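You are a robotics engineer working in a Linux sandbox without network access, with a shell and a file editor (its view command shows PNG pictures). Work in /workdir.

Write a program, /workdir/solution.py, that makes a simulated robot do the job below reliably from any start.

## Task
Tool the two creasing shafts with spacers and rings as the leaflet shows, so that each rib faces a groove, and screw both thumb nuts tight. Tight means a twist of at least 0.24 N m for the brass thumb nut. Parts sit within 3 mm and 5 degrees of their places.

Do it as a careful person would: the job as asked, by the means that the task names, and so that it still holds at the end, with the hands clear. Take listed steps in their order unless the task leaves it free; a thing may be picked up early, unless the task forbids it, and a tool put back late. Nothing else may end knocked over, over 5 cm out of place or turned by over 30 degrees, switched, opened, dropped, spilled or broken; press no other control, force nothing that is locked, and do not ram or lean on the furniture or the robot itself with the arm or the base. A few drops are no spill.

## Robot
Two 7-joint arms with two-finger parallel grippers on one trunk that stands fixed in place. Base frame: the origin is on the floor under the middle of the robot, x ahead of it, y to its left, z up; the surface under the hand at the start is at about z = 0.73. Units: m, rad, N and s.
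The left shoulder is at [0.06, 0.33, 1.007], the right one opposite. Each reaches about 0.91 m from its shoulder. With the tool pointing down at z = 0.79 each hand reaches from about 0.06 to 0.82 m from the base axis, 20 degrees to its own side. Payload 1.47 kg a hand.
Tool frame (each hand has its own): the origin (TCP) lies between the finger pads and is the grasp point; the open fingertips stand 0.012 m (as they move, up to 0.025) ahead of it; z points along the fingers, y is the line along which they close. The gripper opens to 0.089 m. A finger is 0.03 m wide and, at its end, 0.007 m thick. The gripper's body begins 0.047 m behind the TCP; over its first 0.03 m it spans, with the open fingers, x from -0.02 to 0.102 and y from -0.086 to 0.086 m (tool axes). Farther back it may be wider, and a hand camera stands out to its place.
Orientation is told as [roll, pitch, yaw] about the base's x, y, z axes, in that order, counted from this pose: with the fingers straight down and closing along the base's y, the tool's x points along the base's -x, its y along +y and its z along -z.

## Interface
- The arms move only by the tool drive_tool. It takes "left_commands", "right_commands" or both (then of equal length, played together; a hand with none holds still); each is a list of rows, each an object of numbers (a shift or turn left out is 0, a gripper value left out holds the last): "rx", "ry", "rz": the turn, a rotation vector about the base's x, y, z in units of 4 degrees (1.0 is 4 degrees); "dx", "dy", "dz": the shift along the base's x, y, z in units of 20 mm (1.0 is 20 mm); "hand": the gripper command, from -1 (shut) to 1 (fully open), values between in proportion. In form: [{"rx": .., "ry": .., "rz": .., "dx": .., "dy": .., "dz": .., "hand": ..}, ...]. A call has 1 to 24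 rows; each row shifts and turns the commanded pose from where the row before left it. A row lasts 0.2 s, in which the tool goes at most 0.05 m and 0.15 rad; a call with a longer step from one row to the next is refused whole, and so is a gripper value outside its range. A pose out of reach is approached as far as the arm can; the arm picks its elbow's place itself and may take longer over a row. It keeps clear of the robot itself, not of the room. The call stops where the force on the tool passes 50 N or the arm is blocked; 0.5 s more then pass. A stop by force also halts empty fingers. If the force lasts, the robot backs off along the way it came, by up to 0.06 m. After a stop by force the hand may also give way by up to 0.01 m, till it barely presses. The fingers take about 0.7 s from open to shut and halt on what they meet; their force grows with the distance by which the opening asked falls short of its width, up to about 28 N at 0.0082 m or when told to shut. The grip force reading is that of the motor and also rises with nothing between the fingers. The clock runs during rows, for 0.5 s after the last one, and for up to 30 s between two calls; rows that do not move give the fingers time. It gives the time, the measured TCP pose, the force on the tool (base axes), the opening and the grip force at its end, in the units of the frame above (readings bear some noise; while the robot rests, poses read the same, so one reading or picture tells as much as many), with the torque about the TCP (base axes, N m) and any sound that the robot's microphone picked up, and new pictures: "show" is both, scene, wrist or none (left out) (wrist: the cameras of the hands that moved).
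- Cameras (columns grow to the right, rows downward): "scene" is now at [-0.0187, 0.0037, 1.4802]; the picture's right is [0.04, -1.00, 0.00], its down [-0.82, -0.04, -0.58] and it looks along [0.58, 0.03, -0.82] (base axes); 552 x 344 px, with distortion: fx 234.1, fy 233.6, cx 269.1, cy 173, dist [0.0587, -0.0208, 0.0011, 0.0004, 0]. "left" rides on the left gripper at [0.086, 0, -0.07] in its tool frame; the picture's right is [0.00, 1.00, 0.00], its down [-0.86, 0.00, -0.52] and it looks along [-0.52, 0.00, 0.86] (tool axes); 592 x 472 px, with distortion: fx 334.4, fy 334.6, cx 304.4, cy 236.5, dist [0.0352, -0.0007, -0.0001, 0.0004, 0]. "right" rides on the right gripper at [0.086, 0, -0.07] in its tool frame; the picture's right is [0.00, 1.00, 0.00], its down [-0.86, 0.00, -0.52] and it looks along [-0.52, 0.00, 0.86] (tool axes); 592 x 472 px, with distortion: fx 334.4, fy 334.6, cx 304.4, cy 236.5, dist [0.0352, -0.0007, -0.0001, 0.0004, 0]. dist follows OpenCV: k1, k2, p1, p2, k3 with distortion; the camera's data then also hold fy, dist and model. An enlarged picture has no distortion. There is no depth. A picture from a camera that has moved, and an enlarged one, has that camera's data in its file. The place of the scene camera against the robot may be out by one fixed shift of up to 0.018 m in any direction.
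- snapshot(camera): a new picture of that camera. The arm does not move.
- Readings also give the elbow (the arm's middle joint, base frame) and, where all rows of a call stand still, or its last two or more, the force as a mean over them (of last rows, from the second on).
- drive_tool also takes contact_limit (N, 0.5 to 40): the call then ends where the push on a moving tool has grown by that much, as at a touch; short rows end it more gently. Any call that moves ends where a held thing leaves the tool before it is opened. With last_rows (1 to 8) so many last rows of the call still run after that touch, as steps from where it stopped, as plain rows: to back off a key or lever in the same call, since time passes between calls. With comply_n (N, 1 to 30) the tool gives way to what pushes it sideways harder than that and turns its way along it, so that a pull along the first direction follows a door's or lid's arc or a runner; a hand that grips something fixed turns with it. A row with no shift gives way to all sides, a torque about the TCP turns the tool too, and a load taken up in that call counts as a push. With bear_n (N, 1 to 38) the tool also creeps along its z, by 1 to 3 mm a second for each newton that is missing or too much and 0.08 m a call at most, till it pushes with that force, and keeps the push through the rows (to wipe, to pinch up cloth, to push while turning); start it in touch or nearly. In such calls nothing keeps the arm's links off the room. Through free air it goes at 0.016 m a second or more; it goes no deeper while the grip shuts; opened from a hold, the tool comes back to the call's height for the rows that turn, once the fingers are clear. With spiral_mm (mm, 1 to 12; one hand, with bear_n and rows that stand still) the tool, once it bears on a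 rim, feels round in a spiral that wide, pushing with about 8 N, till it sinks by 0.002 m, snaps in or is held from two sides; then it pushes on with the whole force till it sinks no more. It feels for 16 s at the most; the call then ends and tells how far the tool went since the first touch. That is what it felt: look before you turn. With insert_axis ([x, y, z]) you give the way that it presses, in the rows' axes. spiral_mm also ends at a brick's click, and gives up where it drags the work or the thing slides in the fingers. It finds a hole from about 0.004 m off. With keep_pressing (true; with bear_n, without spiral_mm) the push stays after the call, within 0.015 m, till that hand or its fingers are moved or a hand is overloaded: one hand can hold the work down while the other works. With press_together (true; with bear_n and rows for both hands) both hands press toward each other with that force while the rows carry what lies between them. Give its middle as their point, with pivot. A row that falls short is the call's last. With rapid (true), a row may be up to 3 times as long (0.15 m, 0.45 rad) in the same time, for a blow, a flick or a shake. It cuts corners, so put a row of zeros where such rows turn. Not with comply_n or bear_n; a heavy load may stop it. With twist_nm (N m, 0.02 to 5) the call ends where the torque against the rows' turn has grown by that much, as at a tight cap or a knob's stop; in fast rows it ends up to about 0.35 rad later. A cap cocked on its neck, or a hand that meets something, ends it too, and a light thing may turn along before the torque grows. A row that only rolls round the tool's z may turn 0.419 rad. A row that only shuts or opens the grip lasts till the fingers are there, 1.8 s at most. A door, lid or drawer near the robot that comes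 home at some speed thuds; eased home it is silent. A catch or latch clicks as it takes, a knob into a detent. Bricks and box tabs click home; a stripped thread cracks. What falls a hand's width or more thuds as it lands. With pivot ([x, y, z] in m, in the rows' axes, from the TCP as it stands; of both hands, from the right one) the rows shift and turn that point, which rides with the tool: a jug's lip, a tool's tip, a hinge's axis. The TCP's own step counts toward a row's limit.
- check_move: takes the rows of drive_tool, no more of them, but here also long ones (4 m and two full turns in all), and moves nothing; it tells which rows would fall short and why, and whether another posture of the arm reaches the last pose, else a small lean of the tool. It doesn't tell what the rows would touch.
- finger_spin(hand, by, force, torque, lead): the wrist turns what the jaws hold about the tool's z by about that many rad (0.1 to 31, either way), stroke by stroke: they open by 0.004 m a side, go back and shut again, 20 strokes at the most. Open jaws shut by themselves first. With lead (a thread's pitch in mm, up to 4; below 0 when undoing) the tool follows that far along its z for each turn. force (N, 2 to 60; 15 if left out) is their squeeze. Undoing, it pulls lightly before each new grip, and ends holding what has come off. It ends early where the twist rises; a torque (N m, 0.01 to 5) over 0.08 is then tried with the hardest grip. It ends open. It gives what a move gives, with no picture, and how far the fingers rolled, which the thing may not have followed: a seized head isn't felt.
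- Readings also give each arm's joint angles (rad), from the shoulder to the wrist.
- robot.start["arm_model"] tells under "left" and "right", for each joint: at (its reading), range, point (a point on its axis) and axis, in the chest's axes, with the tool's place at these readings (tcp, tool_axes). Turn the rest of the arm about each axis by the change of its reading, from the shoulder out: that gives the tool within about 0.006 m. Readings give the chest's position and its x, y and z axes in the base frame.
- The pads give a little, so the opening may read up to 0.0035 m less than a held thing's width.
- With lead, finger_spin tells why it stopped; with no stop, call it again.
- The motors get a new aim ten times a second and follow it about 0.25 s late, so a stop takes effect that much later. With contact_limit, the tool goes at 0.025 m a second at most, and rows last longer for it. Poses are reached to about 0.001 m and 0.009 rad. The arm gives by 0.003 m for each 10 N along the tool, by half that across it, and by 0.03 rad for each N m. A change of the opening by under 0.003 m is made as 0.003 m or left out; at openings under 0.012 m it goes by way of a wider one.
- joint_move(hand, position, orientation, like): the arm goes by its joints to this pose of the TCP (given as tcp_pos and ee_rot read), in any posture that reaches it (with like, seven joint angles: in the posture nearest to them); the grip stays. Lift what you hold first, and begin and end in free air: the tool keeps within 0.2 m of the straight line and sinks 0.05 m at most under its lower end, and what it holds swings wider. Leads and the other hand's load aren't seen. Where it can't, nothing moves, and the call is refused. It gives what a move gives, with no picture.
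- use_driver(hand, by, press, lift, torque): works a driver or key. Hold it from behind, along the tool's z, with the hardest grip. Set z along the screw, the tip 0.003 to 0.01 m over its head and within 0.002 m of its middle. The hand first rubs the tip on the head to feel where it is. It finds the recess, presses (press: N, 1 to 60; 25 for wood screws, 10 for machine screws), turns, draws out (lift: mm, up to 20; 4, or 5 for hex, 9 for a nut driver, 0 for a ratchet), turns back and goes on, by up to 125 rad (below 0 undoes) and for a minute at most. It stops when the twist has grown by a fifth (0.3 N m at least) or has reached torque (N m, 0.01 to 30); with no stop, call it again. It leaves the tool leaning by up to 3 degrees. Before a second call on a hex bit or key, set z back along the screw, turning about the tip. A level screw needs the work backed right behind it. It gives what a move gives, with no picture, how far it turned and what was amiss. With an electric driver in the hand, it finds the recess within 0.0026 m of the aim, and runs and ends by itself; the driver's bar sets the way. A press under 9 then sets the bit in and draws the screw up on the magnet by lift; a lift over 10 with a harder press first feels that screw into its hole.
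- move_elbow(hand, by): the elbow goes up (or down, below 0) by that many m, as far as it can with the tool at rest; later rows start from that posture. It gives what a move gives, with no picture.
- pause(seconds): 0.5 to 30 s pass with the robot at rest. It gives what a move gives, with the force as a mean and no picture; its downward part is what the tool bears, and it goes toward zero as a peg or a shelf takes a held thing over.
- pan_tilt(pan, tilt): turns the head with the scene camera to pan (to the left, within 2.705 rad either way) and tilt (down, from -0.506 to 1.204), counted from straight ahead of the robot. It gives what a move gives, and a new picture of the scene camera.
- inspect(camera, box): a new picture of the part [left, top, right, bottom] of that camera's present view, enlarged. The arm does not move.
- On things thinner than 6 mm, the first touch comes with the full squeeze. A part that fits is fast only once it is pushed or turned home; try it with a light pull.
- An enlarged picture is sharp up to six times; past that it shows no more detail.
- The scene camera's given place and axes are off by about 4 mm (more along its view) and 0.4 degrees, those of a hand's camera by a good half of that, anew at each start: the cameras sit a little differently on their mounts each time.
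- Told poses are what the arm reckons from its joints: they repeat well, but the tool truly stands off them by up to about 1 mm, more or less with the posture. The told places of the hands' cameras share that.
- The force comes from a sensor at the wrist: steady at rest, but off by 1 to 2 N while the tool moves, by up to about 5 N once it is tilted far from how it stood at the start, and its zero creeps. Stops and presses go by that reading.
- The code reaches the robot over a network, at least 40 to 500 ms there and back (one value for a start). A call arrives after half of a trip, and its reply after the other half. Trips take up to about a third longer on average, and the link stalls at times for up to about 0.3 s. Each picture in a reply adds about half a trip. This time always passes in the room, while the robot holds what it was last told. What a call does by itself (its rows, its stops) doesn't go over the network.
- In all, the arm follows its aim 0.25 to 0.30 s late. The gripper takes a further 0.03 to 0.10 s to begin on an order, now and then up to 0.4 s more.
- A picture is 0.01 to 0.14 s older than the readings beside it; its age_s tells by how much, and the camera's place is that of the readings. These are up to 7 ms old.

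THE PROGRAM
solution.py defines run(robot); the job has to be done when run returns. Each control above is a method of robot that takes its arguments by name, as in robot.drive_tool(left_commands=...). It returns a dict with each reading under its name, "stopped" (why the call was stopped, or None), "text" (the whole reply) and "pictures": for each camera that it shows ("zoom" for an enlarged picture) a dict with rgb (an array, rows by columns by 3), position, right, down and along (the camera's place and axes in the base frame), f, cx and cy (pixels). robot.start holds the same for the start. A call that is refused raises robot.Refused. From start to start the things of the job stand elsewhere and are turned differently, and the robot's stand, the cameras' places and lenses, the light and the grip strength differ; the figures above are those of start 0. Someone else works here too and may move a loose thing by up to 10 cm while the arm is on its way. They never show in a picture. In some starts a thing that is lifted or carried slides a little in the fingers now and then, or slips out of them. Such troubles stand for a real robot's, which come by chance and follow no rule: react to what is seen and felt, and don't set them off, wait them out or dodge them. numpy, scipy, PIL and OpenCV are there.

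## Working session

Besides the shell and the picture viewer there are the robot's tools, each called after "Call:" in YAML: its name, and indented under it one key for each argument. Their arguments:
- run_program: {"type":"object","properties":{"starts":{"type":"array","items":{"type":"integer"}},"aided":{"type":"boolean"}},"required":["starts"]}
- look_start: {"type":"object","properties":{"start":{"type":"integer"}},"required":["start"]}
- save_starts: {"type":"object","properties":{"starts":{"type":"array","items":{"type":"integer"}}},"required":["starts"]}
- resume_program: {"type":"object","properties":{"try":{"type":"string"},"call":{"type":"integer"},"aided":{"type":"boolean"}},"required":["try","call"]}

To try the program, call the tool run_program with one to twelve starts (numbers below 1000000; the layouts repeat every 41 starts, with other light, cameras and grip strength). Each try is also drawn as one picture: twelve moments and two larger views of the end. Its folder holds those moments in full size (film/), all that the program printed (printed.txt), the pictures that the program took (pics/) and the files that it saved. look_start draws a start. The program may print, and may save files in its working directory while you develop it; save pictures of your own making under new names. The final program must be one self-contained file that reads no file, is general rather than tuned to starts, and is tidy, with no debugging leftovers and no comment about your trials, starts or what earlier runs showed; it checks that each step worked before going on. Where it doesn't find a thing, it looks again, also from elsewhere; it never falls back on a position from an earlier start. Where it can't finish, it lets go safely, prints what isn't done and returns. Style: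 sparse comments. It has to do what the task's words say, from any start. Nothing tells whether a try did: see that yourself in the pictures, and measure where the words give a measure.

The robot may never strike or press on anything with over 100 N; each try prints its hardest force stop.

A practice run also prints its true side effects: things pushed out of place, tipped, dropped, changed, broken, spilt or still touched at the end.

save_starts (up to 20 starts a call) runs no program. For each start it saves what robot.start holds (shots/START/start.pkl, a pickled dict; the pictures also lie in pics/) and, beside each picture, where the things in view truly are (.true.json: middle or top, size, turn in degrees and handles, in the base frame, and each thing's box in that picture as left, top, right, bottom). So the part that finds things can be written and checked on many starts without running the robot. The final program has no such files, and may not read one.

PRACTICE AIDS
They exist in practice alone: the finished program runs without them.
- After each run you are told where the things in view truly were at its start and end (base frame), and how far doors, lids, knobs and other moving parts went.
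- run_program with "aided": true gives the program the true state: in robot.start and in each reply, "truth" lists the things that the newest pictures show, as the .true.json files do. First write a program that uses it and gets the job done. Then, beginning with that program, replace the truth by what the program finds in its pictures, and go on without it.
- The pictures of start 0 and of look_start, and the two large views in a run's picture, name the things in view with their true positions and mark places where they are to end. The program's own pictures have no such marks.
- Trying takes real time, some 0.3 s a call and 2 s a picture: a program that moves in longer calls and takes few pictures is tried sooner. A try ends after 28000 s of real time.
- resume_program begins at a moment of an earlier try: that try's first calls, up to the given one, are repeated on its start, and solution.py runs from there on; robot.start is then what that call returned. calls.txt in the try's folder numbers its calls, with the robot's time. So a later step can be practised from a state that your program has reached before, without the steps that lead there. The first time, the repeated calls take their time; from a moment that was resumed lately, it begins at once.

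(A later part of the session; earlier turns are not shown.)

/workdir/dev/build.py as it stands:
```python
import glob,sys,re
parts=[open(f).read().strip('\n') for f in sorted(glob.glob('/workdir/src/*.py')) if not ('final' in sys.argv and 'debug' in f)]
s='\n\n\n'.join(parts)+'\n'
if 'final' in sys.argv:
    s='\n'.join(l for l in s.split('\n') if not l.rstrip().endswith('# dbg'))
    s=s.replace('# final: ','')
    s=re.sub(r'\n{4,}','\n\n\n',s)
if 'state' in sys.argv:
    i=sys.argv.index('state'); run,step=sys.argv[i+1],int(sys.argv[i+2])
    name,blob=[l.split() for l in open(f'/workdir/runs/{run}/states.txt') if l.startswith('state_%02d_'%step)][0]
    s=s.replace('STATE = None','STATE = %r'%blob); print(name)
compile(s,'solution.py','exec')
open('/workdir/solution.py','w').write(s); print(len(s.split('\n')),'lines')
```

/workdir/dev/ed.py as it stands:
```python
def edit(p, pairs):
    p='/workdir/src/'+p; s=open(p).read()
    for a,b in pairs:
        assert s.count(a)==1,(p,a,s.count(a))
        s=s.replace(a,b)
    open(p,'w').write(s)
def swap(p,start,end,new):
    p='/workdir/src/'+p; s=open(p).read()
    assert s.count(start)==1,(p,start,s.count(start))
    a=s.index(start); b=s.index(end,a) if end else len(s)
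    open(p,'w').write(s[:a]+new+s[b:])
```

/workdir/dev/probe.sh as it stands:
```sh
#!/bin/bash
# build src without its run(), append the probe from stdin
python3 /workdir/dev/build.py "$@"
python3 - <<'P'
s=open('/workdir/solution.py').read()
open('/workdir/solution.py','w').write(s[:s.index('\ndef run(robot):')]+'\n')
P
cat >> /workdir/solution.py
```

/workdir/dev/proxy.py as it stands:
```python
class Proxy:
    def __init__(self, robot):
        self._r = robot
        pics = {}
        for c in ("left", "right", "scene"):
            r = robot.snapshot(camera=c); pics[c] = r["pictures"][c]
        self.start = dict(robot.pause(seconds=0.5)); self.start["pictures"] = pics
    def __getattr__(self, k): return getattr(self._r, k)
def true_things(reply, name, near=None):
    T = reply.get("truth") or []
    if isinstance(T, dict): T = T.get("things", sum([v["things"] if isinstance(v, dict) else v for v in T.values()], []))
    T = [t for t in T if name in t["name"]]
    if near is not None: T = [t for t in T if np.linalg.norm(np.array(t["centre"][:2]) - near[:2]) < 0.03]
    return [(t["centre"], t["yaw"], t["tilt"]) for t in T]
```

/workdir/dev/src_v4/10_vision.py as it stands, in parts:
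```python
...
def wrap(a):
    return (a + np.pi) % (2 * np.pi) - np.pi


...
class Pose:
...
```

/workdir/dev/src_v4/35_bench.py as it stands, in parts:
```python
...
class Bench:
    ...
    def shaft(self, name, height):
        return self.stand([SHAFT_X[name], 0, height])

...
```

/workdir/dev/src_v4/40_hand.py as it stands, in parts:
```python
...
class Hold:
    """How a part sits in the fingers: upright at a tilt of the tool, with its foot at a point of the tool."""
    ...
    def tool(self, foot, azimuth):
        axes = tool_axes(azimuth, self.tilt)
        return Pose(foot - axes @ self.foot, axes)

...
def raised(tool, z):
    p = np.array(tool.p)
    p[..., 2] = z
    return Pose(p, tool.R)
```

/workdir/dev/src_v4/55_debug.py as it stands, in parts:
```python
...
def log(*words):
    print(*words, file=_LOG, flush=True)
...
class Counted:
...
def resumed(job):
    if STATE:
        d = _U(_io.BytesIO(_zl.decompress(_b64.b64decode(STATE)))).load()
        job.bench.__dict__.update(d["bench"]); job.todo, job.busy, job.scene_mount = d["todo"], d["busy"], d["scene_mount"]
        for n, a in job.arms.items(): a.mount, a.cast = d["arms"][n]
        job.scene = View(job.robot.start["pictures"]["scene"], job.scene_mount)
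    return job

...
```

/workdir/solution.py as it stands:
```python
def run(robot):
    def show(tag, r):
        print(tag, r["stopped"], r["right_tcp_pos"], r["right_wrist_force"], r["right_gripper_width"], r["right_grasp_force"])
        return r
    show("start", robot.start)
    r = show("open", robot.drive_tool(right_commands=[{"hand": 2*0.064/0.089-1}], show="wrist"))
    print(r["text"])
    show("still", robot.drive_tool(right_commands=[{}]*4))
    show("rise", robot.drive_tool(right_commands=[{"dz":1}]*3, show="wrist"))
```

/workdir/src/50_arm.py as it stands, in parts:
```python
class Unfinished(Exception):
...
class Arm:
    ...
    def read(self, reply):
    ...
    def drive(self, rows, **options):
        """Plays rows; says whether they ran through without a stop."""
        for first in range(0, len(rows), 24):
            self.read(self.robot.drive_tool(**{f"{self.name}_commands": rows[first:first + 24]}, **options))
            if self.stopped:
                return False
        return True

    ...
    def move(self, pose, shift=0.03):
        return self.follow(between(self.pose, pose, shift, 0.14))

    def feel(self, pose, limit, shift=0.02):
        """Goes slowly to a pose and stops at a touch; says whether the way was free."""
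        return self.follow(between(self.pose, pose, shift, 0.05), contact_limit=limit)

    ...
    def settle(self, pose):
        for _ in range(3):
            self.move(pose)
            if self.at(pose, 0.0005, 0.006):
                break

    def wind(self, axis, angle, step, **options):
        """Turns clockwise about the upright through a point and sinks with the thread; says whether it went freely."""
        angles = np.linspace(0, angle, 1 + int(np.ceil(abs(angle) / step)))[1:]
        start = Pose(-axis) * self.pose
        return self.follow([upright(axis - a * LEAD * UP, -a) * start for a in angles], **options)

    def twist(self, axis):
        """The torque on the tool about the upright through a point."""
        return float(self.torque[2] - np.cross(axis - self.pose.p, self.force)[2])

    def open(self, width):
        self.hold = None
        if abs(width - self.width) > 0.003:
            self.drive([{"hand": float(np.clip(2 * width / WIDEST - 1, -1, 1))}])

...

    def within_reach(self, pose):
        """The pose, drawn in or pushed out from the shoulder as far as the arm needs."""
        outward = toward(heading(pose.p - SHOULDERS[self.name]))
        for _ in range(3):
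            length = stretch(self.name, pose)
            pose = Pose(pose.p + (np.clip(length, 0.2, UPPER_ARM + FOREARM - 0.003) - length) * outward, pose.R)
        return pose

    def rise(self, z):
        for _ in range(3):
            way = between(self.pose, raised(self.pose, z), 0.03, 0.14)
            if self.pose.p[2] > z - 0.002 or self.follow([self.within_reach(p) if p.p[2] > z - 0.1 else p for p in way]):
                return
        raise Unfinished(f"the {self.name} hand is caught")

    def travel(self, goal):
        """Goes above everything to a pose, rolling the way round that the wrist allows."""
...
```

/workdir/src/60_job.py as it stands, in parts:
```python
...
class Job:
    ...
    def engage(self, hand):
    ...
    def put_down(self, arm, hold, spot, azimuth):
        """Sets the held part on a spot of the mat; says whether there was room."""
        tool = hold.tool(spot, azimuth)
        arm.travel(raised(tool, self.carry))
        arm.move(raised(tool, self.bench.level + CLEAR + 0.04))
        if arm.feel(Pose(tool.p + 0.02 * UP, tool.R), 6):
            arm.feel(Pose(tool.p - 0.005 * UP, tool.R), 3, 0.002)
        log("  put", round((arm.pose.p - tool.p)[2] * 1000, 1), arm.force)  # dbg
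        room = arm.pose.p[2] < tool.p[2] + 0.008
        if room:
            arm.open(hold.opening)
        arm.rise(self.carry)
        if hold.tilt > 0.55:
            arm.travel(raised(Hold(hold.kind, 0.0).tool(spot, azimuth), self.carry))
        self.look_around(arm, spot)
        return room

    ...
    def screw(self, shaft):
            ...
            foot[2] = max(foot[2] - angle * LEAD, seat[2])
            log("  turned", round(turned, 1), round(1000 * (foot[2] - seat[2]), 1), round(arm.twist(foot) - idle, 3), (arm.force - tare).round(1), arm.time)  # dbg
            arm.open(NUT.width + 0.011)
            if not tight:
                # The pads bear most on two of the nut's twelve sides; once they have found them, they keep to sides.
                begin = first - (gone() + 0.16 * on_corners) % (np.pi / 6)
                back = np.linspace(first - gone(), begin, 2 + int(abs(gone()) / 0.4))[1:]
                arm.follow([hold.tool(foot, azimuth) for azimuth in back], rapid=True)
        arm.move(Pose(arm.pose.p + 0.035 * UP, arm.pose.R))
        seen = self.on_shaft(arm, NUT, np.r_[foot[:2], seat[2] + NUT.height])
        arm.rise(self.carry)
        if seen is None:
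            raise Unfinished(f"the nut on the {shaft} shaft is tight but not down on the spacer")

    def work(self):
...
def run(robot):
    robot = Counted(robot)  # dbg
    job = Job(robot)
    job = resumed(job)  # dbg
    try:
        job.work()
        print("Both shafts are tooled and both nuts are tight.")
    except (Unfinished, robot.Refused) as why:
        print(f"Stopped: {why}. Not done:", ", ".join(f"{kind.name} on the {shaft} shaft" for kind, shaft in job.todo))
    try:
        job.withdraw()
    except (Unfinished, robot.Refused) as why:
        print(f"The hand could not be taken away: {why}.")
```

```bash
cd /workdir
python3 - <<'E'
import sys; sys.path.insert(0,'dev')
from ed import *
swap('50_arm.py','    def open(self','    def within_reach','''    def set_fingers(self, command):
        """Works the fingers; if a force stops them, the hand rises a little and they try again."""
        for lift in ([], [{"dz": 0.1}], [{"dz": 0.2}]):
            if self.drive(lift + [{"hand": command}]):
                return
        raise Unfinished(f"the {self.name} fingers are blocked")

    def open(self, width):
        self.hold = None
        if abs(width - self.width) > 0.003:
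            self.set_fingers(float(np.clip(2 * width / WIDEST - 1, -1, 1)))

    def shut(self, width):
        """Shuts the fingers; says whether they hold something of that width."""
        self.set_fingers(-1.0)
        return -0.006 < self.width - width < 0.004

''')
edit('60_job.py',[('''        if room:
            arm.open(hold.opening)''','''        if room:
            arm.move(Pose(arm.pose.p + 0.001 * UP, arm.pose.R))
            arm.open(hold.opening)'''),
('''        arm.move(Pose(arm.pose.p + 0.035 * UP, arm.pose.R))
        seen =''','''        PROOFS.append((hand, hold, foot.copy(), arm.pose))  # dbg
        arm.move(Pose(arm.pose.p + 0.035 * UP, arm.pose.R))
        seen ='''),
('''        print("Both shafts are tooled''','''        proofs(job)  # dbg
        print("Both shafts are tooled''')])
open('src/55_debug.py','a').write('''
PROOFS = []
def proofs(job):
    for hand, hold, foot, pose in PROOFS:
        arm = job.engage(hand)
        arm.open(hold.opening)
        arm.travel(raised(pose, job.carry))
        arm.move(Pose(pose.p + 0.035 * UP, pose.R)); arm.feel(pose, 8, 0.005); arm.settle(pose)
        idle = arm.twist(foot); arm.shut(NUT.width); out = [round(arm.twist(foot) - idle, 2)]
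        for _ in range(10):
            arm.wind(foot, 0.012, 0.012); out.append(round(arm.twist(foot) - idle, 2))
            if out[-1] > 0.33: break
        log("PROOF", hand, arm.width, out)
        arm.open(NUT.width + 0.011); arm.rise(job.carry)
''')
E
python3 dev/build.py; grep -h "  put " runs/02[2469]*/log.txt | awk '{printf "%s ", $2}'
```

```text
1949 lines
-1.9 0.6 -0.4 -1.6 0.4 -0.7 -0.4 3.5 -0.8 -0.5 
```

Call:
run_program:
  starts: [102,82,83,85,86,88,89,91]
  aided: true

```text
start 102: the program ran to its end; ended at 1447 s after 755 calls; force stops 0; side effects: none; picture: runs/031_start102/film.png
truly, at the start (base frame, m): creasing shaft stand middle [0.692, 0.05, 0.813], turned -90.0 degrees; red spacer middle [0.773, 0.415, 0.742], turned -179.0 degrees; rib ring middle [0.514, 0.396, 0.743], turned 39.0 degrees; green spacer middle [0.615, 0.268, 0.751], turned 82.0 degrees; rib ring middle [0.694, 0.3, 0.743], turned -124.0 degrees; blue spacer middle [0.518, 0.303, 0.746], turned -174.0 degrees; rib ring middle [0.575, 0.17, 0.743], turned -100.0 degrees; red spacer middle [0.829, 0.34, 0.742], turned -66.0 degrees; red spacer middle [0.798, -0.047, 0.742], turned -83.0 degrees; groove ring middle [0.689, -0.128, 0.743], turned 4.0 degrees; green spacer middle [0.552, -0.235, 0.751], turned -55.0 degrees; groove ring middle [0.605, 0.098, 0.743], turned -100.0 degrees; blue spacer middle [0.677, -0.29, 0.746], turned -90.0 degrees; groove ring middle [0.857, -0.235, 0.743], turned 47.0 degrees; red spacer middle [0.613, -0.286, 0.742], turned -73.0 degrees; brass thumb nut middle [0.664, 0.4, 0.744], turned -67.0 degrees
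truly, at the end (base frame, m): creasing shaft stand middle [0.692, 0.05, 0.813], turned -90.0 degrees; rib ring middle [0.692, 0.111, 0.853], turned -90.0 degrees; green spacer middle [0.692, 0.111, 0.797], turned 146.0 degrees; rib ring middle [0.692, 0.112, 0.819], turned -89.0 degrees; blue spacer middle [0.693, 0.112, 0.836], turned -118.0 degrees; rib ring middle [0.693, 0.112, 0.775], turned -90.0 degrees; red spacer middle [0.692, 0.112, 0.866], turned -69.0 degrees; red spacer middle [0.692, -0.012, 0.866], turned -126.0 degrees; groove ring middle [0.692, -0.012, 0.819], turned -90.0 degrees; green spacer middle [0.692, -0.012, 0.797], turned -61.0 degrees; groove ring middle [0.692, -0.013, 0.775], turned -89.0 degrees; blue spacer middle [0.692, -0.012, 0.836], turned -91.0 degrees; groove ring middle [0.692, -0.012, 0.853], turned -91.0 degrees; red spacer middle [0.693, -0.012, 0.762], turned -82.0 degrees; brass thumb nut middle [0.692, 0.112, 0.879], turned -67.0 degrees; brass thumb nut middle [0.692, -0.012, 0.879], turned -167.0 degrees
Both shafts are tooled and both nuts are tight.

start 82: the program ran to its end; ended at 1106 s after 644 calls; force stops 0; side effects: none; picture: runs/031_start82/film.png
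truly, at the start (base frame, m): creasing shaft stand middle [0.51, 0.112, 0.813], turned 10.0 degrees; red spacer middle [0.452, 0.298, 0.742], turned 160.0 degrees; rib ring middle [0.324, 0.355, 0.743], turned 140.0 degrees; green spacer middle [0.612, 0.327, 0.751], turned 60.0 degrees; rib ring middle [0.544, 0.224, 0.743], turned -100.0 degrees; blue spacer middle [0.391, 0.237, 0.746], turned -149.0 degrees; rib ring middle [0.411, 0.411, 0.743], turned -166.0 degrees; red spacer middle [0.624, 0.39, 0.742], turned -115.0 degrees; red spacer middle [0.633, -0.109, 0.742], turned 96.0 degrees; groove ring middle [0.578, -0.25, 0.743], turned 103.0 degrees; green spacer middle [0.353, -0.278, 0.751], turned 27.0 degrees; groove ring middle [0.357, -0.142, 0.743], turned -96.0 degrees; blue spacer middle [0.519, -0.313, 0.746], turned 14.0 degrees; groove ring middle [0.679, -0.208, 0.743], turned 28.0 degrees; red spacer middle [0.499, -0.006, 0.742], turned -89.0 degrees; brass thumb nut middle [0.515, 0.311, 0.744], turned 162.0 degrees
truly, at the end (base frame, m): creasing shaft stand middle [0.51, 0.112, 0.813], turned 10.0 degrees; red spacer middle [0.571, 0.123, 0.762], turned 148.0 degrees; rib ring middle [0.449, 0.102, 0.853], turned 9.0 degrees; green spacer middle [0.449, 0.102, 0.797], turned 60.0 degrees; rib ring middle [0.449, 0.101, 0.775], turned 11.0 degrees; blue spacer middle [0.449, 0.102, 0.836], turned -150.0 degrees; rib ring middle [0.449, 0.101, 0.819], turned 12.0 degrees; red spacer middle [0.449, 0.102, 0.866], turned -113.0 degrees; red spacer middle [0.571, 0.123, 0.866], turned 21.0 degrees; groove ring middle [0.571, 0.123, 0.819], turned 10.0 degrees; green spacer middle [0.571, 0.123, 0.797], turned 23.0 degrees; groove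 ring middle [0.571, 0.123, 0.775], turned 11.0 degrees; blue spacer middle [0.571, 0.122, 0.836], turned 14.0 degrees; groove ring middle [0.571, 0.123, 0.853], turned 10.0 degrees; brass thumb nut middle [0.449, 0.102, 0.879], turned 160.0 degrees; brass thumb nut middle [0.571, 0.123, 0.879], turned -65.0 degrees
Both shafts are tooled and both nuts are tight.

start 83: the program ran to its end; ended at 1353 s after 670 calls; force stops 0; side effects: none; picture: runs/031_start83/film.png
truly, at the start (base frame, m): creasing shaft stand middle [0.602, -0.125, 0.813], turned -92.0 degrees; red spacer middle [0.598, 0.179, 0.742], turned 87.0 degrees; rib ring middle [0.548, 0.327, 0.743], turned 11.0 degrees; green spacer middle [0.446, 0.322, 0.751], turned -114.0 degrees; rib ring middle [0.495, 0.159, 0.743], turned 144.0 degrees; blue spacer middle [0.727, 0.217, 0.746], turned 52.0 degrees; rib ring middle [0.66, 0.335, 0.743], turned -12.0 degrees; red spacer middle [0.64, 0.085, 0.742], turned -98.0 degrees; red spacer middle [0.416, -0.285, 0.742], turned -42.0 degrees; groove ring middle [0.449, -0.117, 0.743], turned -114.0 degrees; green spacer middle [0.418, -0.215, 0.751], turned 4.0 degrees; groove ring middle [0.732, -0.378, 0.743], turned 114.0 degrees; blue spacer middle [0.596, -0.434, 0.746], turned -114.0 degrees; groove ring middle [0.494, -0.306, 0.743], turned 161.0 degrees; red spacer middle [0.443, 0.017, 0.742], turned -9.0 degrees; brass thumb nut middle [0.416, 0.235, 0.744], turned -27.0 degrees
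truly, at the end (base frame, m): creasing shaft stand middle [0.602, -0.125, 0.813], turned -92.0 degrees; red spacer middle [0.599, -0.187, 0.866], turned 129.0 degrees; rib ring middle [0.605, -0.063, 0.819], turned -92.0 degrees; green spacer middle [0.599, -0.187, 0.797], turned -72.0 degrees; rib ring middle [0.605, -0.063, 0.775], turned -91.0 degrees; blue spacer middle [0.605, -0.063, 0.836], turned 53.0 degrees; rib ring middle [0.605, -0.064, 0.853], turned -92.0 degrees; red spacer middle [0.605, -0.063, 0.866], turned -23.0 degrees; red spacer middle [0.6, -0.187, 0.762], turned -35.0 degrees; groove ring middle [0.599, -0.187, 0.775], turned -91.0 degrees; green spacer middle [0.605, -0.063, 0.797], turned 83.0 degrees; groove ring middle [0.599, -0.187, 0.853], turned -94.0 degrees; blue spacer middle [0.6, -0.187, 0.836], turned -114.0 degrees; groove ring middle [0.6, -0.187, 0.819], turned -93.0 degrees; brass thumb nut middle [0.605, -0.063, 0.88], turned -22.0 degrees; brass thumb nut middle [0.599, -0.187, 0.88], turned -4.0 degrees
Both shafts are tooled and both nuts are tight.

start 85: the program ran to its end; ended at 1020 s after 597 calls; force stops 0; side effects: none; picture: runs/031_start85/film.png
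truly, at the start (base frame, m): creasing shaft stand middle [0.579, -0.098, 0.813], turned -90.0 degrees; red spacer middle [0.68, 0.237, 0.742], turned -173.0 degrees; rib ring middle [0.524, 0.075, 0.743], turned -176.0 degrees; green spacer middle [0.412, 0.245, 0.751], turned -143.0 degrees; rib ring middle [0.604, 0.08, 0.743], turned 80.0 degrees; blue spacer middle [0.62, 0.311, 0.743], turned -72.0 degrees; rib ring middle [0.707, 0.079, 0.743], turned -50.0 degrees; red spacer middle [0.472, 0.144, 0.742], turned 52.0 degrees; red spacer middle [0.496, -0.038, 0.742], turned -9.0 degrees; groove ring middle [0.444, -0.313, 0.743], turned 39.0 degrees; green spacer middle [0.429, -0.409, 0.751], turned 174.0 degrees; groove ring middle [0.72, -0.077, 0.743], turned 100.0 degrees; blue spacer middle [0.468, -0.465, 0.746], turned -94.0 degrees; groove ring middle [0.53, -0.319, 0.743], turned 30.0 degrees; red spacer middle [0.697, -0.291, 0.742], turned -144.0 degrees; brass thumb nut middle [0.489, 0.289, 0.744], turned -178.0 degrees
truly, at the end (base frame, m): creasing shaft stand middle [0.579, -0.098, 0.813], turned -90.0 degrees; red spacer middle [0.579, -0.036, 0.866], turned -170.0 degrees; rib ring middle [0.579, -0.036, 0.819], turned -88.0 degrees; green spacer middle [0.579, -0.161, 0.797], turned -152.0 degrees; rib ring middle [0.579, -0.037, 0.775], turned -88.0 degrees; blue spacer middle [0.579, -0.16, 0.836], turned -70.0 degrees; rib ring middle [0.579, -0.036, 0.853], turned -89.0 degrees; red spacer middle [0.579, -0.161, 0.762], turned 33.0 degrees; groove ring middle [0.579, -0.16, 0.819], turned -88.0 degrees; green spacer middle [0.579, -0.037, 0.797], turned 175.0 degrees; groove ring middle [0.579, -0.161, 0.853], turned -90.0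 degrees; blue spacer middle [0.579, -0.036, 0.836], turned -92.0 degrees; groove ring middle [0.579, -0.161, 0.775], turned -89.0 degrees; red spacer middle [0.579, -0.16, 0.866], turned -148.0 degrees; brass thumb nut middle [0.579, -0.036, 0.88], turned -169.0 degrees; brass thumb nut middle [0.579, -0.16, 0.879], turned 36.0 degrees
Both shafts are tooled and both nuts are tight.

start 86: the program ran to its end; ended at 1384 s after 698 calls; force stops 0; side effects: none; picture: runs/031_start86/film.png
truly, at the start (base frame, m): creasing shaft stand middle [0.597, -0.013, 0.813], turned 91.0 degrees; red spacer middle [0.783, 0.214, 0.742], turned -169.0 degrees; rib ring middle [0.53, 0.181, 0.743], turned 10.0 degrees; green spacer middle [0.462, 0.329, 0.751], turned 17.0 degrees; rib ring middle [0.456, 0.234, 0.743], turned -161.0 degrees; blue spacer middle [0.701, 0.104, 0.746], turned -144.0 degrees; rib ring middle [0.629, 0.206, 0.743], turned 113.0 degrees; red spacer middle [0.43, 0.101, 0.742], turned 124.0 degrees; red spacer middle [0.514, 0.048, 0.742], turned -108.0 degrees; groove ring middle [0.759, -0.297, 0.743], turned 13.0 degrees; green spacer middle [0.601, -0.339, 0.751], turned -171.0 degrees; groove ring middle [0.444, -0.198, 0.743], turned -17.0 degrees; blue spacer middle [0.615, -0.398, 0.746], turned -172.0 degrees; groove ring middle [0.7, -0.189, 0.743], turned -63.0 degrees; red spacer middle [0.718, -0.069, 0.742], turned -157.0 degrees; brass thumb nut middle [0.694, 0.35, 0.744], turned 162.0 degrees
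truly, at the end (base frame, m): creasing shaft stand middle [0.597, -0.013, 0.813], turned 91.0 degrees; red spacer middle [0.596, 0.049, 0.866], turned 177.0 degrees; rib ring middle [0.598, -0.075, 0.853], turned 94.0 degrees; green spacer middle [0.595, 0.049, 0.797], turned 16.0 degrees; rib ring middle [0.597, -0.075, 0.775], turned 90.0 degrees; blue spacer middle [0.597, -0.075, 0.836], turned -149.0 degrees; rib ring middle [0.598, -0.075, 0.819], turned 92.0 degrees; red spacer middle [0.596, 0.049, 0.762], turned 86.0 degrees; groove ring middle [0.596, 0.049, 0.853], turned 90.0 degrees; green spacer middle [0.597, -0.075, 0.797], turned -162.0 degrees; groove ring middle [0.595, 0.049, 0.819], turned 89.0 degrees; blue spacer middle [0.596, 0.049, 0.836], turned 49.0 degrees; groove ring middle [0.596, 0.049, 0.775], turned 94.0 degrees; red spacer middle [0.598, -0.075, 0.866], turned -147.0 degrees; brass thumb nut middle [0.598, -0.075, 0.88], turned 170.0 degrees; brass thumb nut middle [0.596, 0.049, 0.879], turned -179.0 degrees
Both shafts are tooled and both nuts are tight.

start 88: the program ran to its end; ended at 1388 s after 698 calls; force stops 0; side effects: none; picture: runs/031_start88/film.png
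truly, at the start (base frame, m): creasing shaft stand middle [0.479, -0.002, 0.813], turned -176.0 degrees; red spacer middle [0.338, 0.31, 0.742], turned -169.0 degrees; rib ring middle [0.399, 0.141, 0.743], turned 118.0 degrees; green spacer middle [0.347, 0.409, 0.749], turned 85.0 degrees; rib ring middle [0.595, 0.328, 0.743], turned 101.0 degrees; blue spacer middle [0.519, 0.17, 0.746], turned -90.0 degrees; rib ring middle [0.613, 0.178, 0.743], turned -55.0 degrees; red spacer middle [0.522, 0.319, 0.742], turned 33.0 degrees; red spacer middle [0.404, -0.096, 0.742], turned 66.0 degrees; groove ring middle [0.433, -0.215, 0.743], turned 101.0 degrees; green spacer middle [0.314, -0.11, 0.751], turned -40.0 degrees; groove ring middle [0.599, -0.178, 0.743], turned -132.0 degrees; blue spacer middle [0.315, -0.37, 0.746], turned -30.0 degrees; groove ring middle [0.545, -0.334, 0.743], turned 75.0 degrees; red spacer middle [0.481, -0.123, 0.742], turned -97.0 degrees; brass thumb nut middle [0.471, 0.225, 0.744], turned 114.0 degrees
truly, at the end (base frame, m): creasing shaft stand middle [0.478, -0.002, 0.813], turned -176.0 degrees; red spacer middle [0.416, -0.006, 0.866], turned -176.0 degrees; rib ring middle [0.54, 0.002, 0.775], turned -177.0 degrees; green spacer middle [0.416, -0.007, 0.797], turned 92.0 degrees; rib ring middle [0.54, 0.002, 0.819], turned -175.0 degrees; blue spacer middle [0.54, 0.002, 0.836], turned -103.0 degrees; rib ring middle [0.54, 0.002, 0.853], turned -177.0 degrees; red spacer middle [0.54, 0.002, 0.866], turned 35.0 degrees; groove ring middle [0.416, -0.006, 0.775], turned -175.0 degrees; green spacer middle [0.54, 0.001, 0.797], turned -36.0 degrees; groove ring middle [0.416, -0.006, 0.819], turned -177.0 degrees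; blue spacer middle [0.417, -0.006, 0.836], turned -28.0 degrees; groove ring middle [0.416, -0.006, 0.853], turned -177.0 degrees; red spacer middle [0.416, -0.006, 0.762], turned -105.0 degrees; brass thumb nut middle [0.416, -0.006, 0.879], turned 98.0 degrees; brass thumb nut middle [0.54, 0.002, 0.879], turned -5.0 degrees
Both shafts are tooled and both nuts are tight.

start 89: the program ran to its end; ended at 1250 s after 720 calls; force stops 0; side effects: none; picture: runs/031_start89/film.png
truly, at the start (base frame, m): creasing shaft stand middle [0.642, -0.05, 0.813], turned -90.0 degrees; red spacer middle [0.567, 0.224, 0.742], turned 47.0 degrees; rib ring middle [0.71, 0.295, 0.743], turned 161.0 degrees; green spacer middle [0.548, 0.359, 0.749], turned 99.0 degrees; rib ring middle [0.759, 0.075, 0.743], turned 25.0 degrees; blue spacer middle [0.579, 0.291, 0.746], turned 18.0 degrees; rib ring middle [0.554, 0.132, 0.743], turned -67.0 degrees; red spacer middle [0.5, 0.275, 0.742], turned -165.0 degrees; red spacer middle [0.56, 0.049, 0.742], turned -89.0 degrees; groove ring middle [0.652, -0.254, 0.743], turned -83.0 degrees; green spacer middle [0.734, -0.375, 0.751], turned 151.0 degrees; groove ring middle [0.48, -0.247, 0.743], turned 179.0 degrees; blue spacer middle [0.627, -0.39, 0.746], turned -90.0 degrees; groove ring middle [0.556, -0.069, 0.743], turned 14.0 degrees; red spacer middle [0.6, -0.316, 0.742], turned -101.0 degrees; brass thumb nut middle [0.791, 0.196, 0.744], turned 178.0 degrees
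truly, at the end (base frame, m): creasing shaft stand middle [0.642, -0.05, 0.813], turned -90.0 degrees; red spacer middle [0.642, 0.012, 0.866], turned 43.0 degrees; rib ring middle [0.642, 0.012, 0.819], turned -88.0 degrees; green spacer middle [0.642, -0.112, 0.797], turned 17.0 degrees; rib ring middle [0.642, 0.012, 0.853], turned -89.0 degrees; blue spacer middle [0.642, 0.012, 0.836], turned 44.0 degrees; rib ring middle [0.642, 0.012, 0.775], turned -89.0 degrees; red spacer middle [0.642, -0.112, 0.866], turned -92.0 degrees; groove ring middle [0.642, -0.112, 0.819], turned -92.0 degrees; green spacer middle [0.642, 0.012, 0.797], turned 83.0 degrees; groove ring middle [0.641, -0.112, 0.853], turned -92.0 degrees; blue spacer middle [0.642, -0.112, 0.836], turned -92.0 degrees; groove ring middle [0.642, -0.112, 0.775], turned -89.0 degrees; red spacer middle [0.642, -0.112, 0.762], turned -103.0 degrees; brass thumb nut middle [0.642, 0.012, 0.879], turned 138.0 degrees; brass thumb nut middle [0.642, -0.112, 0.879], turned -135.0 degrees
Both shafts are tooled and both nuts are tight.

start 91: the program ran to its end; ended at 1583 s after 738 calls; force stops 0; side effects: none; picture: runs/031_start91/film.png
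truly, at the start (base frame, m): creasing shaft stand middle [0.586, -0.054, 0.813], turned -90.0 degrees; red spacer middle [0.494, 0.137, 0.742], turned -74.0 degrees; rib ring middle [0.475, 0.289, 0.743], turned -153.0 degrees; green spacer middle [0.704, 0.272, 0.751], turned 21.0 degrees; rib ring middle [0.484, 0.22, 0.743], turned -180.0 degrees; blue spacer middle [0.655, 0.338, 0.746], turned 107.0 degrees; rib ring middle [0.599, 0.268, 0.743], turned 172.0 degrees; red spacer middle [0.415, 0.193, 0.742], turned 19.0 degrees; red spacer middle [0.43, -0.06, 0.742], turned 11.0 degrees; groove ring middle [0.741, -0.325, 0.743], turned 100.0 degrees; green spacer middle [0.485, 0.021, 0.751], turned 150.0 degrees; groove ring middle [0.413, -0.239, 0.743], turned 174.0 degrees; blue spacer middle [0.63, -0.402, 0.746], turned -128.0 degrees; groove ring middle [0.437, -0.135, 0.743], turned 49.0 degrees; red spacer middle [0.712, -0.17, 0.742], turned 104.0 degrees; brass thumb nut middle [0.546, 0.336, 0.744], turned -142.0 degrees
truly, at the end (base frame, m): creasing shaft stand middle [0.586, -0.054, 0.813], turned -90.0 degrees; rib ring middle [0.586, 0.008, 0.853], turned -89.0 degrees; green spacer middle [0.586, -0.116, 0.797], turned 133.0 degrees; rib ring middle [0.586, 0.007, 0.775], turned -88.0 degrees; blue spacer middle [0.586, -0.116, 0.836], turned -70.0 degrees; rib ring middle [0.586, 0.008, 0.819], turned -90.0 degrees; red spacer middle [0.586, 0.008, 0.866], turned 15.0 degrees; red spacer middle [0.586, -0.116, 0.762], turned 19.0 degrees; groove ring middle [0.586, -0.116, 0.853], turned -92.0 degrees; green spacer middle [0.586, 0.007, 0.797], turned 145.0 degrees; groove ring middle [0.586, -0.116, 0.819], turned -91.0 degrees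; blue spacer middle [0.586, 0.008, 0.836], turned -125.0 degrees; groove ring middle [0.586, -0.116, 0.775], turned -90.0 degrees; red spacer middle [0.586, -0.116, 0.866], turned 131.0 degrees; brass thumb nut middle [0.586, -0.116, 0.88], turned -137.0 degrees; brass thumb nut middle [0.586, 0.008, 0.879], turned -28.0 degrees
Both shafts are tooled and both nuts are tight.
```

```bash
cd /workdir; cat > dev/nuts.sh <<'E'
for d in runs/$1_*; do echo "== $d  LOST $(grep -c LOST $d/log.txt) square $(grep -c '^square' $d/log.txt) releases $(grep -E '^plan' $d/log.txt | grep -vc 'release None') astray $(grep -c ASTRAY $d/log.txt) refind $(grep -c refind $d/log.txt) empty $(grep -c empty $d/log.txt) surveys $(grep -c ^survey $d/log.txt)"; grep -E "tighten|turned|strokes|grip " $d/log.txt | awk '/strokes/{next} /tighten/{printf "%s ", $2; t=1; next} /grip/{g=$NF; next} /turned/{ if(t){print "| w=" g, $0; t=0} }' ; grep PROOF $d/log.txt; done
E
bash dev/nuts.sh 031
```

```text
== runs/031_start102  LOST 0 square 2 releases 0 astray 0 refind 0 empty 0 surveys 1
0.089 -0.05 0.029 -0.03 0.02 -0.03 0.0 0.04 0.04 0.04 -0.02 0.04 0.05 0.05 0.0 0.011 0.02 0.151 0.35 | w=0.0347   turned 37.9 0.0 0.35 [-0.5 -0.6  0. ] 1161.5
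0.16 0.43 | w=0.0347   turned 37.7 0.0 0.43 [ 0.6 -0.9 -0.2] 1385.8
PROOF right 0.0347 [0.0, 0.15, 0.15, 0.25, 0.44]
PROOF left 0.0353 [0.09, 0.38]
== runs/031_start82  LOST 0 square 2 releases 0 astray 0 refind 0 empty 0 surveys 1
0.219 0.359 | w=0.0349   turned 38.0 0.0 0.359 [ 0.2 -0.3 -0.3] 848.9
0.27 0.32 0.44 | w=0.0349   turned 37.7 0.0 0.44 [ 0.3 -0.1 -0.3] 1049.7
PROOF right 0.0351 [-0.01, 0.1, 0.18, 0.27, 0.37]
PROOF left 0.0351 [0.02, 0.24, 0.42]
== runs/031_start83  LOST 0 square 2 releases 0 astray 0 refind 0 empty 0 surveys 2
0.15 0.38 | w=0.0348   turned 37.7 0.0 0.38 [-0.7  0.   0.8] 1046.9
0.091 0.47 | w=0.0348   turned 37.7 0.0 0.47 [-1.2  0.6  2.7] 1283.7
PROOF right 0.0348 [0.01, 0.09, 0.12, 0.2, 0.3, 0.28, 0.48]
PROOF left 0.0352 [0.03, 0.26, 0.3, 0.47]
== runs/031_start85  LOST 0 square 0 releases 0 astray 0 refind 0 empty 0 surveys 1
0.2 0.441 | w=0.0348   turned 37.9 0.0 0.441 [-1.6 -0.9  1.1] 778.3
0.239 0.39 | w=0.0348   turned 37.6 0.0 0.39 [-0.4  0.8  0.9] 970.4
PROOF right 0.0353 [0.05, 0.12, 0.18, 0.26, 0.44]
PROOF left 0.0348 [0.01, 0.22, 0.38]
== runs/031_start86  LOST 3 square 0 releases 4 astray 0 refind 0 empty 0 surveys 2
0.12 0.459 | w=0.0348   turned 37.9 0.0 0.459 [1.  0.4 0.1] 1067.3
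0.15 0.31 0.49 | w=0.0348   turned 37.8 0.0 0.49 [-0.5  0.   0.1] 1314.6
PROOF right 0.0352 [0.03, 0.13, 0.15, 0.21, 0.32, 0.46]
PROOF left 0.0352 [0.08, 0.34]
== runs/031_start88  LOST 3 square 1 releases 0 astray 0 refind 1 empty 0 surveys 1
0.065 0.149 0.148 0.099 0.019 0.03 0.18 0.239 0.39 | w=0.036   turned 40.5 0.0 0.39 [0.  0.2 0. ] 1045.5
0.21 0.191 0.19 0.09 0.05 0.03 0.041 0.061 0.07 0.06 0.08 0.03 0.09 0.11 0.13 0.1 0.13 0.13 0.15 0.15 0.15 0.13 0.07 0.36 | w=0.0349   turned 38.6 0.0 0.36 [ 0.1 -0.4 -0.1] 1320.3
PROOF left 0.0351 [0.02, 0.18, 0.14, 0.21, 0.32, 0.45]
PROOF right 0.0349 [0.06, 0.23, 0.34]
== runs/031_start89  LOST 2 square 2 releases 0 astray 0 refind 0 empty 0 surveys 1
0.17 0.4 | w=0.0348   turned 37.8 0.0 0.4 [-1.4 -1.1  1.8] 971.3
0.12 -0.0 0.04 0.04 0.02 -0.03 0.04 -0.01 -0.03 0.04 -0.02 0.03 -0.01 0.03 0.07 0.06 0.07 0.13 0.24 0.37 | w=0.0348   turned 38.1 0.0 0.37 [ 0.  -0.4  0.2] 1194.7
PROOF right 0.0348 [0.04, 0.11, 0.16, 0.22, 0.3, 0.4]
PROOF left 0.0348 [0.01, 0.31, 0.39]
== runs/031_start91  LOST 4 square 1 releases 4 astray 0 refind 0 empty 0 surveys 2
0.191 0.361 | w=0.035   turned 37.8 0.0 0.361 [-0.2 -0.2  0.3] 1200.0
0.19 0.37 | w=0.035   turned 37.7 0.0 0.37 [ 0.3 -0.6  0.1] 1503.4
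PROOF left 0.035 [-0.01, 0.09, 0.09, 0.18, 0.24, 0.33, 0.39]
PROOF right 0.035 [0.04, 0.27, 0.29, 0.42]
```

```bash
cd /workdir
grep -E "tighten|strokes|checkpoint state_1[45]|seated thumb|turned 37" runs/031_start85/log.txt; python3 dev/build.py state 031_start85 15
```

```text
checkpoint state_14_379.txt thumb nut groove
  seated thumb nut 0.93 0.93 [ 0.1 -0.  -0.7]  623.5
strokes right 0.0 3.02 5.4
  seated thumb nut 0.94 0.94 [ 0.8 -0.8 -0.3]  628.3
    tighten 0.2 1.445 [-0.4  0.5  0.1] 0.0348
    tighten 0.441 1.428 [-1.5 -1.   0.9] 0.0348
  turned 37.9 0.0 0.441 [-1.6 -0.9  1.1] 778.3
  seated thumb nut 1.0 1.0 [ 0.2  0.7 -0.1]  780.3
checkpoint state_15_472.txt thumb nut rib
  seated thumb nut 0.9 0.9 [-0.2  0.7 -0.6]  816.6
strokes left 0.0 2.09 5.4
  seated thumb nut 0.96 0.96 [-0.1 -0.2 -0.4]  823.7
    tighten 0.239 0.999 [ 1.4 -1.8 -0.1] 0.0348
    tighten 0.39 0.987 [-0.3  0.2  0.9] 0.0348
  turned 37.6 0.0 0.39 [-0.4  0.8  0.9] 970.4
  seated thumb nut 0.99 0.99 [-0.6  0.3 -0.9]  972.4
state_15_472.txt
1949 lines
```

```bash
cd /workdir && (cat dev/proxy.py; cat <<'E'
def run(robot):
    robot = Counted(robot); job = resumed(Job(robot)); bench = job.bench
    arm = job.engage("right"); hold = Hold(NUT, 0.0)
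    foot = bench.shaft("groove", bench.stacks["groove"] - NUT.height) + [0.0005, -0.0005, 0]
    pose = hold.tool(foot, 1.428)
    arm.open(hold.opening); arm.travel(raised(pose, job.carry))
    arm.move(Pose(pose.p + 0.035 * UP, pose.R)); arm.feel(pose, 8, 0.005)
    last = 778.3
    for wait in (0, 0, 10, 30, 60, 120, 240, 0, 30, 60):
        while wait > 0:
            arm.read(robot.pause(seconds=min(wait, 30))); wait -= 30
        arm.settle(pose)
        t = true_things(robot.snapshot(camera="right"), "nut", foot)
        idle = arm.twist(foot); arm.shut(NUT.width); y0 = arm.pose.yaw; age = arm.time - last
        out = [(0, round(arm.twist(foot) - idle, 2))]
        for _ in range(16):
            arm.wind(foot, 0.006, 0.006); out.append((round(1000 * (y0 - arm.pose.yaw)), round(arm.twist(foot) - idle, 2)))
            if out[-1][1] > 0.38: break
        print("age", round(age), "y0", round(y0, 3), t, arm.width, " ".join("%d:%.2f" % o for o in out))
        last = arm.time
        arm.open(NUT.width + 0.011)
        pose = hold.tool(foot, arm.pose.yaw + 0.012)
E
) | dev/probe.sh state 031_start85 15
```

```text
state_15_472.txt
1949 lines
```

Call:
resume_program:
  try: "runs/031_start85"
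  call: 472
  aided: true

```text
start 85: the program ran to its end; ended at 1421 s after 109 calls; force stops 0; side effects: none; picture: runs/032_start85/film.png
truly, at the start (base frame, m): creasing shaft stand middle [0.579, -0.098, 0.813], turned -90.0 degrees; red spacer middle [0.68, 0.237, 0.742], turned -173.0 degrees; rib ring middle [0.524, 0.075, 0.743], turned -176.0 degrees; green spacer middle [0.412, 0.245, 0.751], turned -143.0 degrees; rib ring middle [0.604, 0.08, 0.743], turned 80.0 degrees; blue spacer middle [0.62, 0.311, 0.743], turned -72.0 degrees; rib ring middle [0.707, 0.079, 0.743], turned -50.0 degrees; red spacer middle [0.472, 0.144, 0.742], turned 52.0 degrees; red spacer middle [0.496, -0.038, 0.742], turned -9.0 degrees; groove ring middle [0.444, -0.313, 0.743], turned 39.0 degrees; green spacer middle [0.429, -0.409, 0.751], turned 174.0 degrees; groove ring middle [0.72, -0.077, 0.743], turned 100.0 degrees; blue spacer middle [0.468, -0.465, 0.746], turned -94.0 degrees; groove ring middle [0.53, -0.319, 0.743], turned 30.0 degrees; red spacer middle [0.697, -0.291, 0.742], turned -144.0 degrees; brass thumb nut middle [0.489, 0.289, 0.744], turned -178.0 degrees
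truly, at the end (base frame, m): creasing shaft stand middle [0.579, -0.098, 0.813], turned -90.0 degrees; red spacer middle [0.68, 0.237, 0.742], turned -173.0 degrees; rib ring middle [0.579, -0.036, 0.819], turned -88.0 degrees; green spacer middle [0.579, -0.16, 0.797], turned -152.0 degrees; rib ring middle [0.579, -0.036, 0.775], turned -89.0 degrees; blue spacer middle [0.579, -0.161, 0.836], turned -70.0 degrees; rib ring middle [0.579, -0.036, 0.853], turned -90.0 degrees; groove ring middle [0.579, -0.16, 0.819], turned -89.0 degrees; green spacer middle [0.579, -0.036, 0.797], turned 170.0 degrees; groove ring middle [0.579, -0.161, 0.853], turned -91.0 degrees; groove ring middle [0.579, -0.16, 0.775], turned -85.0 degrees; red spacer middle [0.579, -0.16, 0.866], turned -149.0 degrees; brass thumb nut middle [0.489, 0.289, 0.744], turned -178.0 degrees; brass thumb nut middle [0.579, -0.16, 0.879], turned 35.0 degrees; creaser board middle [0.682, -0.1, 0.733], turned -90.0 degrees; creaser leaflet middle [0.858, -0.1, 0.869], turned -90.0 degrees
age 20 y0 1.433 [([0.579, -0.16, 0.879], 38.0, 0)] 0.0348 0:0.00 0:0.22 1:0.31 7:0.40
age 3 y0 1.426 [([0.579, -0.16, 0.879], 37.0, 0)] 0.0348 0:0.01 0:0.24 0:0.21 5:0.42
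age 14 y0 1.418 [([0.579, -0.16, 0.879], 37.0, 0)] 0.0348 0:-0.02 -2:0.06 0:0.16 6:0.36 7:0.42
age 34 y0 1.407 [([0.579, -0.16, 0.879], 37.0, 0)] 0.0348 0:0.01 0:0.01 0:0.24 3:0.36 7:0.41
age 66 y0 1.393 [([0.579, -0.16, 0.879], 37.0, 0)] 0.0348 0:0.01 0:0.31 0:0.24 3:0.46
age 125 y0 1.384 [([0.579, -0.16, 0.879], 36.0, 0)] 0.0348 0:0.03 -2:0.07 -1:0.24 1:0.49
age 250 y0 1.39 [([0.579, -0.16, 0.879], 36.0, 0)] 0.0348 0:-0.02 0:0.36 2:0.25 5:0.34 10:0.39
age 5 y0 1.378 [([0.579, -0.16, 0.879], 36.0, 0)] 0.0348 0:0.05 0:0.30 4:0.45
age 34 y0 1.367 [([0.579, -0.16, 0.879], 36.0, 0)] 0.0353 0:-0.03 0:0.28 0:0.22 4:0.40
age 65 y0 1.36 [([0.579, -0.16, 0.879], 36.0, 0)] 0.0353 0:0.04 0:0.27 0:0.32 3:0.51
```

```bash
cd /workdir && cat > dev/fine.py <<'E'
def fine(job, robot, hand, foot, yaw, tag, limit=0.38):
    arm = job.engage(hand); hold = Hold(NUT, 0.0); pose = hold.tool(foot, yaw)
    arm.open(hold.opening); arm.travel(raised(pose, job.carry))
    arm.move(Pose(pose.p + 0.035 * UP, pose.R)); arm.feel(pose, 8, 0.005); arm.settle(pose)
    t = true_things(robot.snapshot(camera=hand), "nut", foot)
    idle = arm.twist(foot); arm.shut(NUT.width); y0 = arm.pose.yaw
    out = [(0, round(arm.twist(foot) - idle, 2))]
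    for _ in range(20):
        arm.wind(foot, 0.006, 0.006); out.append((round(1000 * wrap(y0 - arm.pose.yaw)), round(arm.twist(foot) - idle, 2)))
        if out[-1][1] > limit: break
    w = arm.width; yaw = arm.pose.yaw
    arm.open(NUT.width + 0.011)
    print(tag, round(arm.time), "y0", round(y0, 3), t, w, " ".join("%d:%.2f" % o for o in out), true_things(robot.snapshot(camera=hand), "nut", foot))
    arm.rise(job.carry)
    return yaw
E
(cat dev/proxy.py dev/fine.py; cat <<'E'
def run(robot):
    robot = Counted(robot); job = resumed(Job(robot)); bench = job.bench
    foot = bench.shaft("groove", bench.stacks["groove"] - NUT.height) + [0.0005, -0.0005, 0]
    job.work()
    hand, hold, foot2, pose2 = PROOFS[0]
    y1, y2 = 1.428, pose2.yaw
    for k in range(2):
        y1 = fine(job, robot, "right", foot, y1, "first")
        y2 = fine(job, robot, hand, foot2, y2, "second")
E
) | dev/probe.sh state 031_start85 15
```

```text
state_15_472.txt
1949 lines
```

Call:
resume_program:
  try: "runs/031_start85"
  call: 472
  aided: true

```text
start 85: the program ran to its end; ended at 1103 s after 208 calls; force stops 0; side effects: none; picture: runs/033_start85/film.png
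truly, at the start (base frame, m): creasing shaft stand middle [0.579, -0.098, 0.813], turned -90.0 degrees; red spacer middle [0.68, 0.237, 0.742], turned -173.0 degrees; rib ring middle [0.524, 0.075, 0.743], turned -176.0 degrees; green spacer middle [0.412, 0.245, 0.751], turned -143.0 degrees; rib ring middle [0.604, 0.08, 0.743], turned 80.0 degrees; blue spacer middle [0.62, 0.311, 0.743], turned -72.0 degrees; rib ring middle [0.707, 0.079, 0.743], turned -50.0 degrees; red spacer middle [0.472, 0.144, 0.742], turned 52.0 degrees; red spacer middle [0.496, -0.038, 0.742], turned -9.0 degrees; groove ring middle [0.444, -0.313, 0.743], turned 39.0 degrees; green spacer middle [0.429, -0.409, 0.751], turned 174.0 degrees; groove ring middle [0.72, -0.077, 0.743], turned 100.0 degrees; blue spacer middle [0.468, -0.465, 0.746], turned -94.0 degrees; groove ring middle [0.53, -0.319, 0.743], turned 30.0 degrees; red spacer middle [0.697, -0.291, 0.742], turned -144.0 degrees; brass thumb nut middle [0.489, 0.289, 0.744], turned -178.0 degrees
truly, at the end (base frame, m): creasing shaft stand middle [0.579, -0.098, 0.813], turned -90.0 degrees; red spacer middle [0.68, 0.237, 0.742], turned -173.0 degrees; rib ring middle [0.579, -0.037, 0.819], turned -88.0 degrees; green spacer middle [0.579, -0.16, 0.797], turned -152.0 degrees; rib ring middle [0.579, -0.036, 0.775], turned -89.0 degrees; blue spacer middle [0.579, -0.161, 0.836], turned -70.0 degrees; rib ring middle [0.579, -0.037, 0.853], turned -90.0 degrees; red spacer middle [0.579, -0.161, 0.762], turned 39.0 degrees; groove ring middle [0.579, -0.16, 0.819], turned -89.0 degrees; green spacer middle [0.579, -0.036, 0.797], turned 170.0 degrees; groove ring middle [0.579, -0.161, 0.853], turned -91.0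 degrees; blue spacer middle [0.579, -0.037, 0.836], turned -93.0 degrees; groove ring middle [0.578, -0.161, 0.775], turned -85.0 degrees; red spacer middle [0.579, -0.16, 0.866], turned -149.0 degrees; brass thumb nut middle [0.579, -0.036, 0.879], turned -178.0 degrees; brass thumb nut middle [0.579, -0.16, 0.879], turned 35.0 degrees
first 1017 y0 1.433 [([0.579, -0.16, 0.879], 38.0, 0)] 0.0348 0:0.01 5:0.11 10:0.17 14:0.17 17:0.17 21:0.19 29:0.28 31:0.22 39:0.34 43:0.48 [([0.579, -0.16, 0.879], 36.0, 0)]
second 1054 y0 0.92 [([0.579, -0.036, 0.88], -172.0, 0)] 0.0348 0:0.01 0:0.01 1:0.21 9:0.36 9:0.36 16:0.35 23:0.35 29:0.35 36:0.35 36:0.34 43:0.34 50:0.33 59:0.34 66:0.34 66:0.32 73:0.35 80:0.35 87:0.33 96:0.34 96:0.30 103:0.41 [([0.579, -0.036, 0.879], -178.0, 0)]
first 1079 y0 1.388 [([0.579, -0.16, 0.879], 36.0, 0)] 0.0348 0:-0.01 0:0.01 3:0.20 7:0.18 16:0.29 18:0.23 25:0.39 [([0.579, -0.16, 0.879], 35.0, 0)]
second 1102 y0 0.815 [([0.579, -0.036, 0.879], -178.0, 0)] 0.0348 0:0.02 0:0.27 1:0.27 3:0.47 [([0.579, -0.036, 0.879], -178.0, 0)]
```

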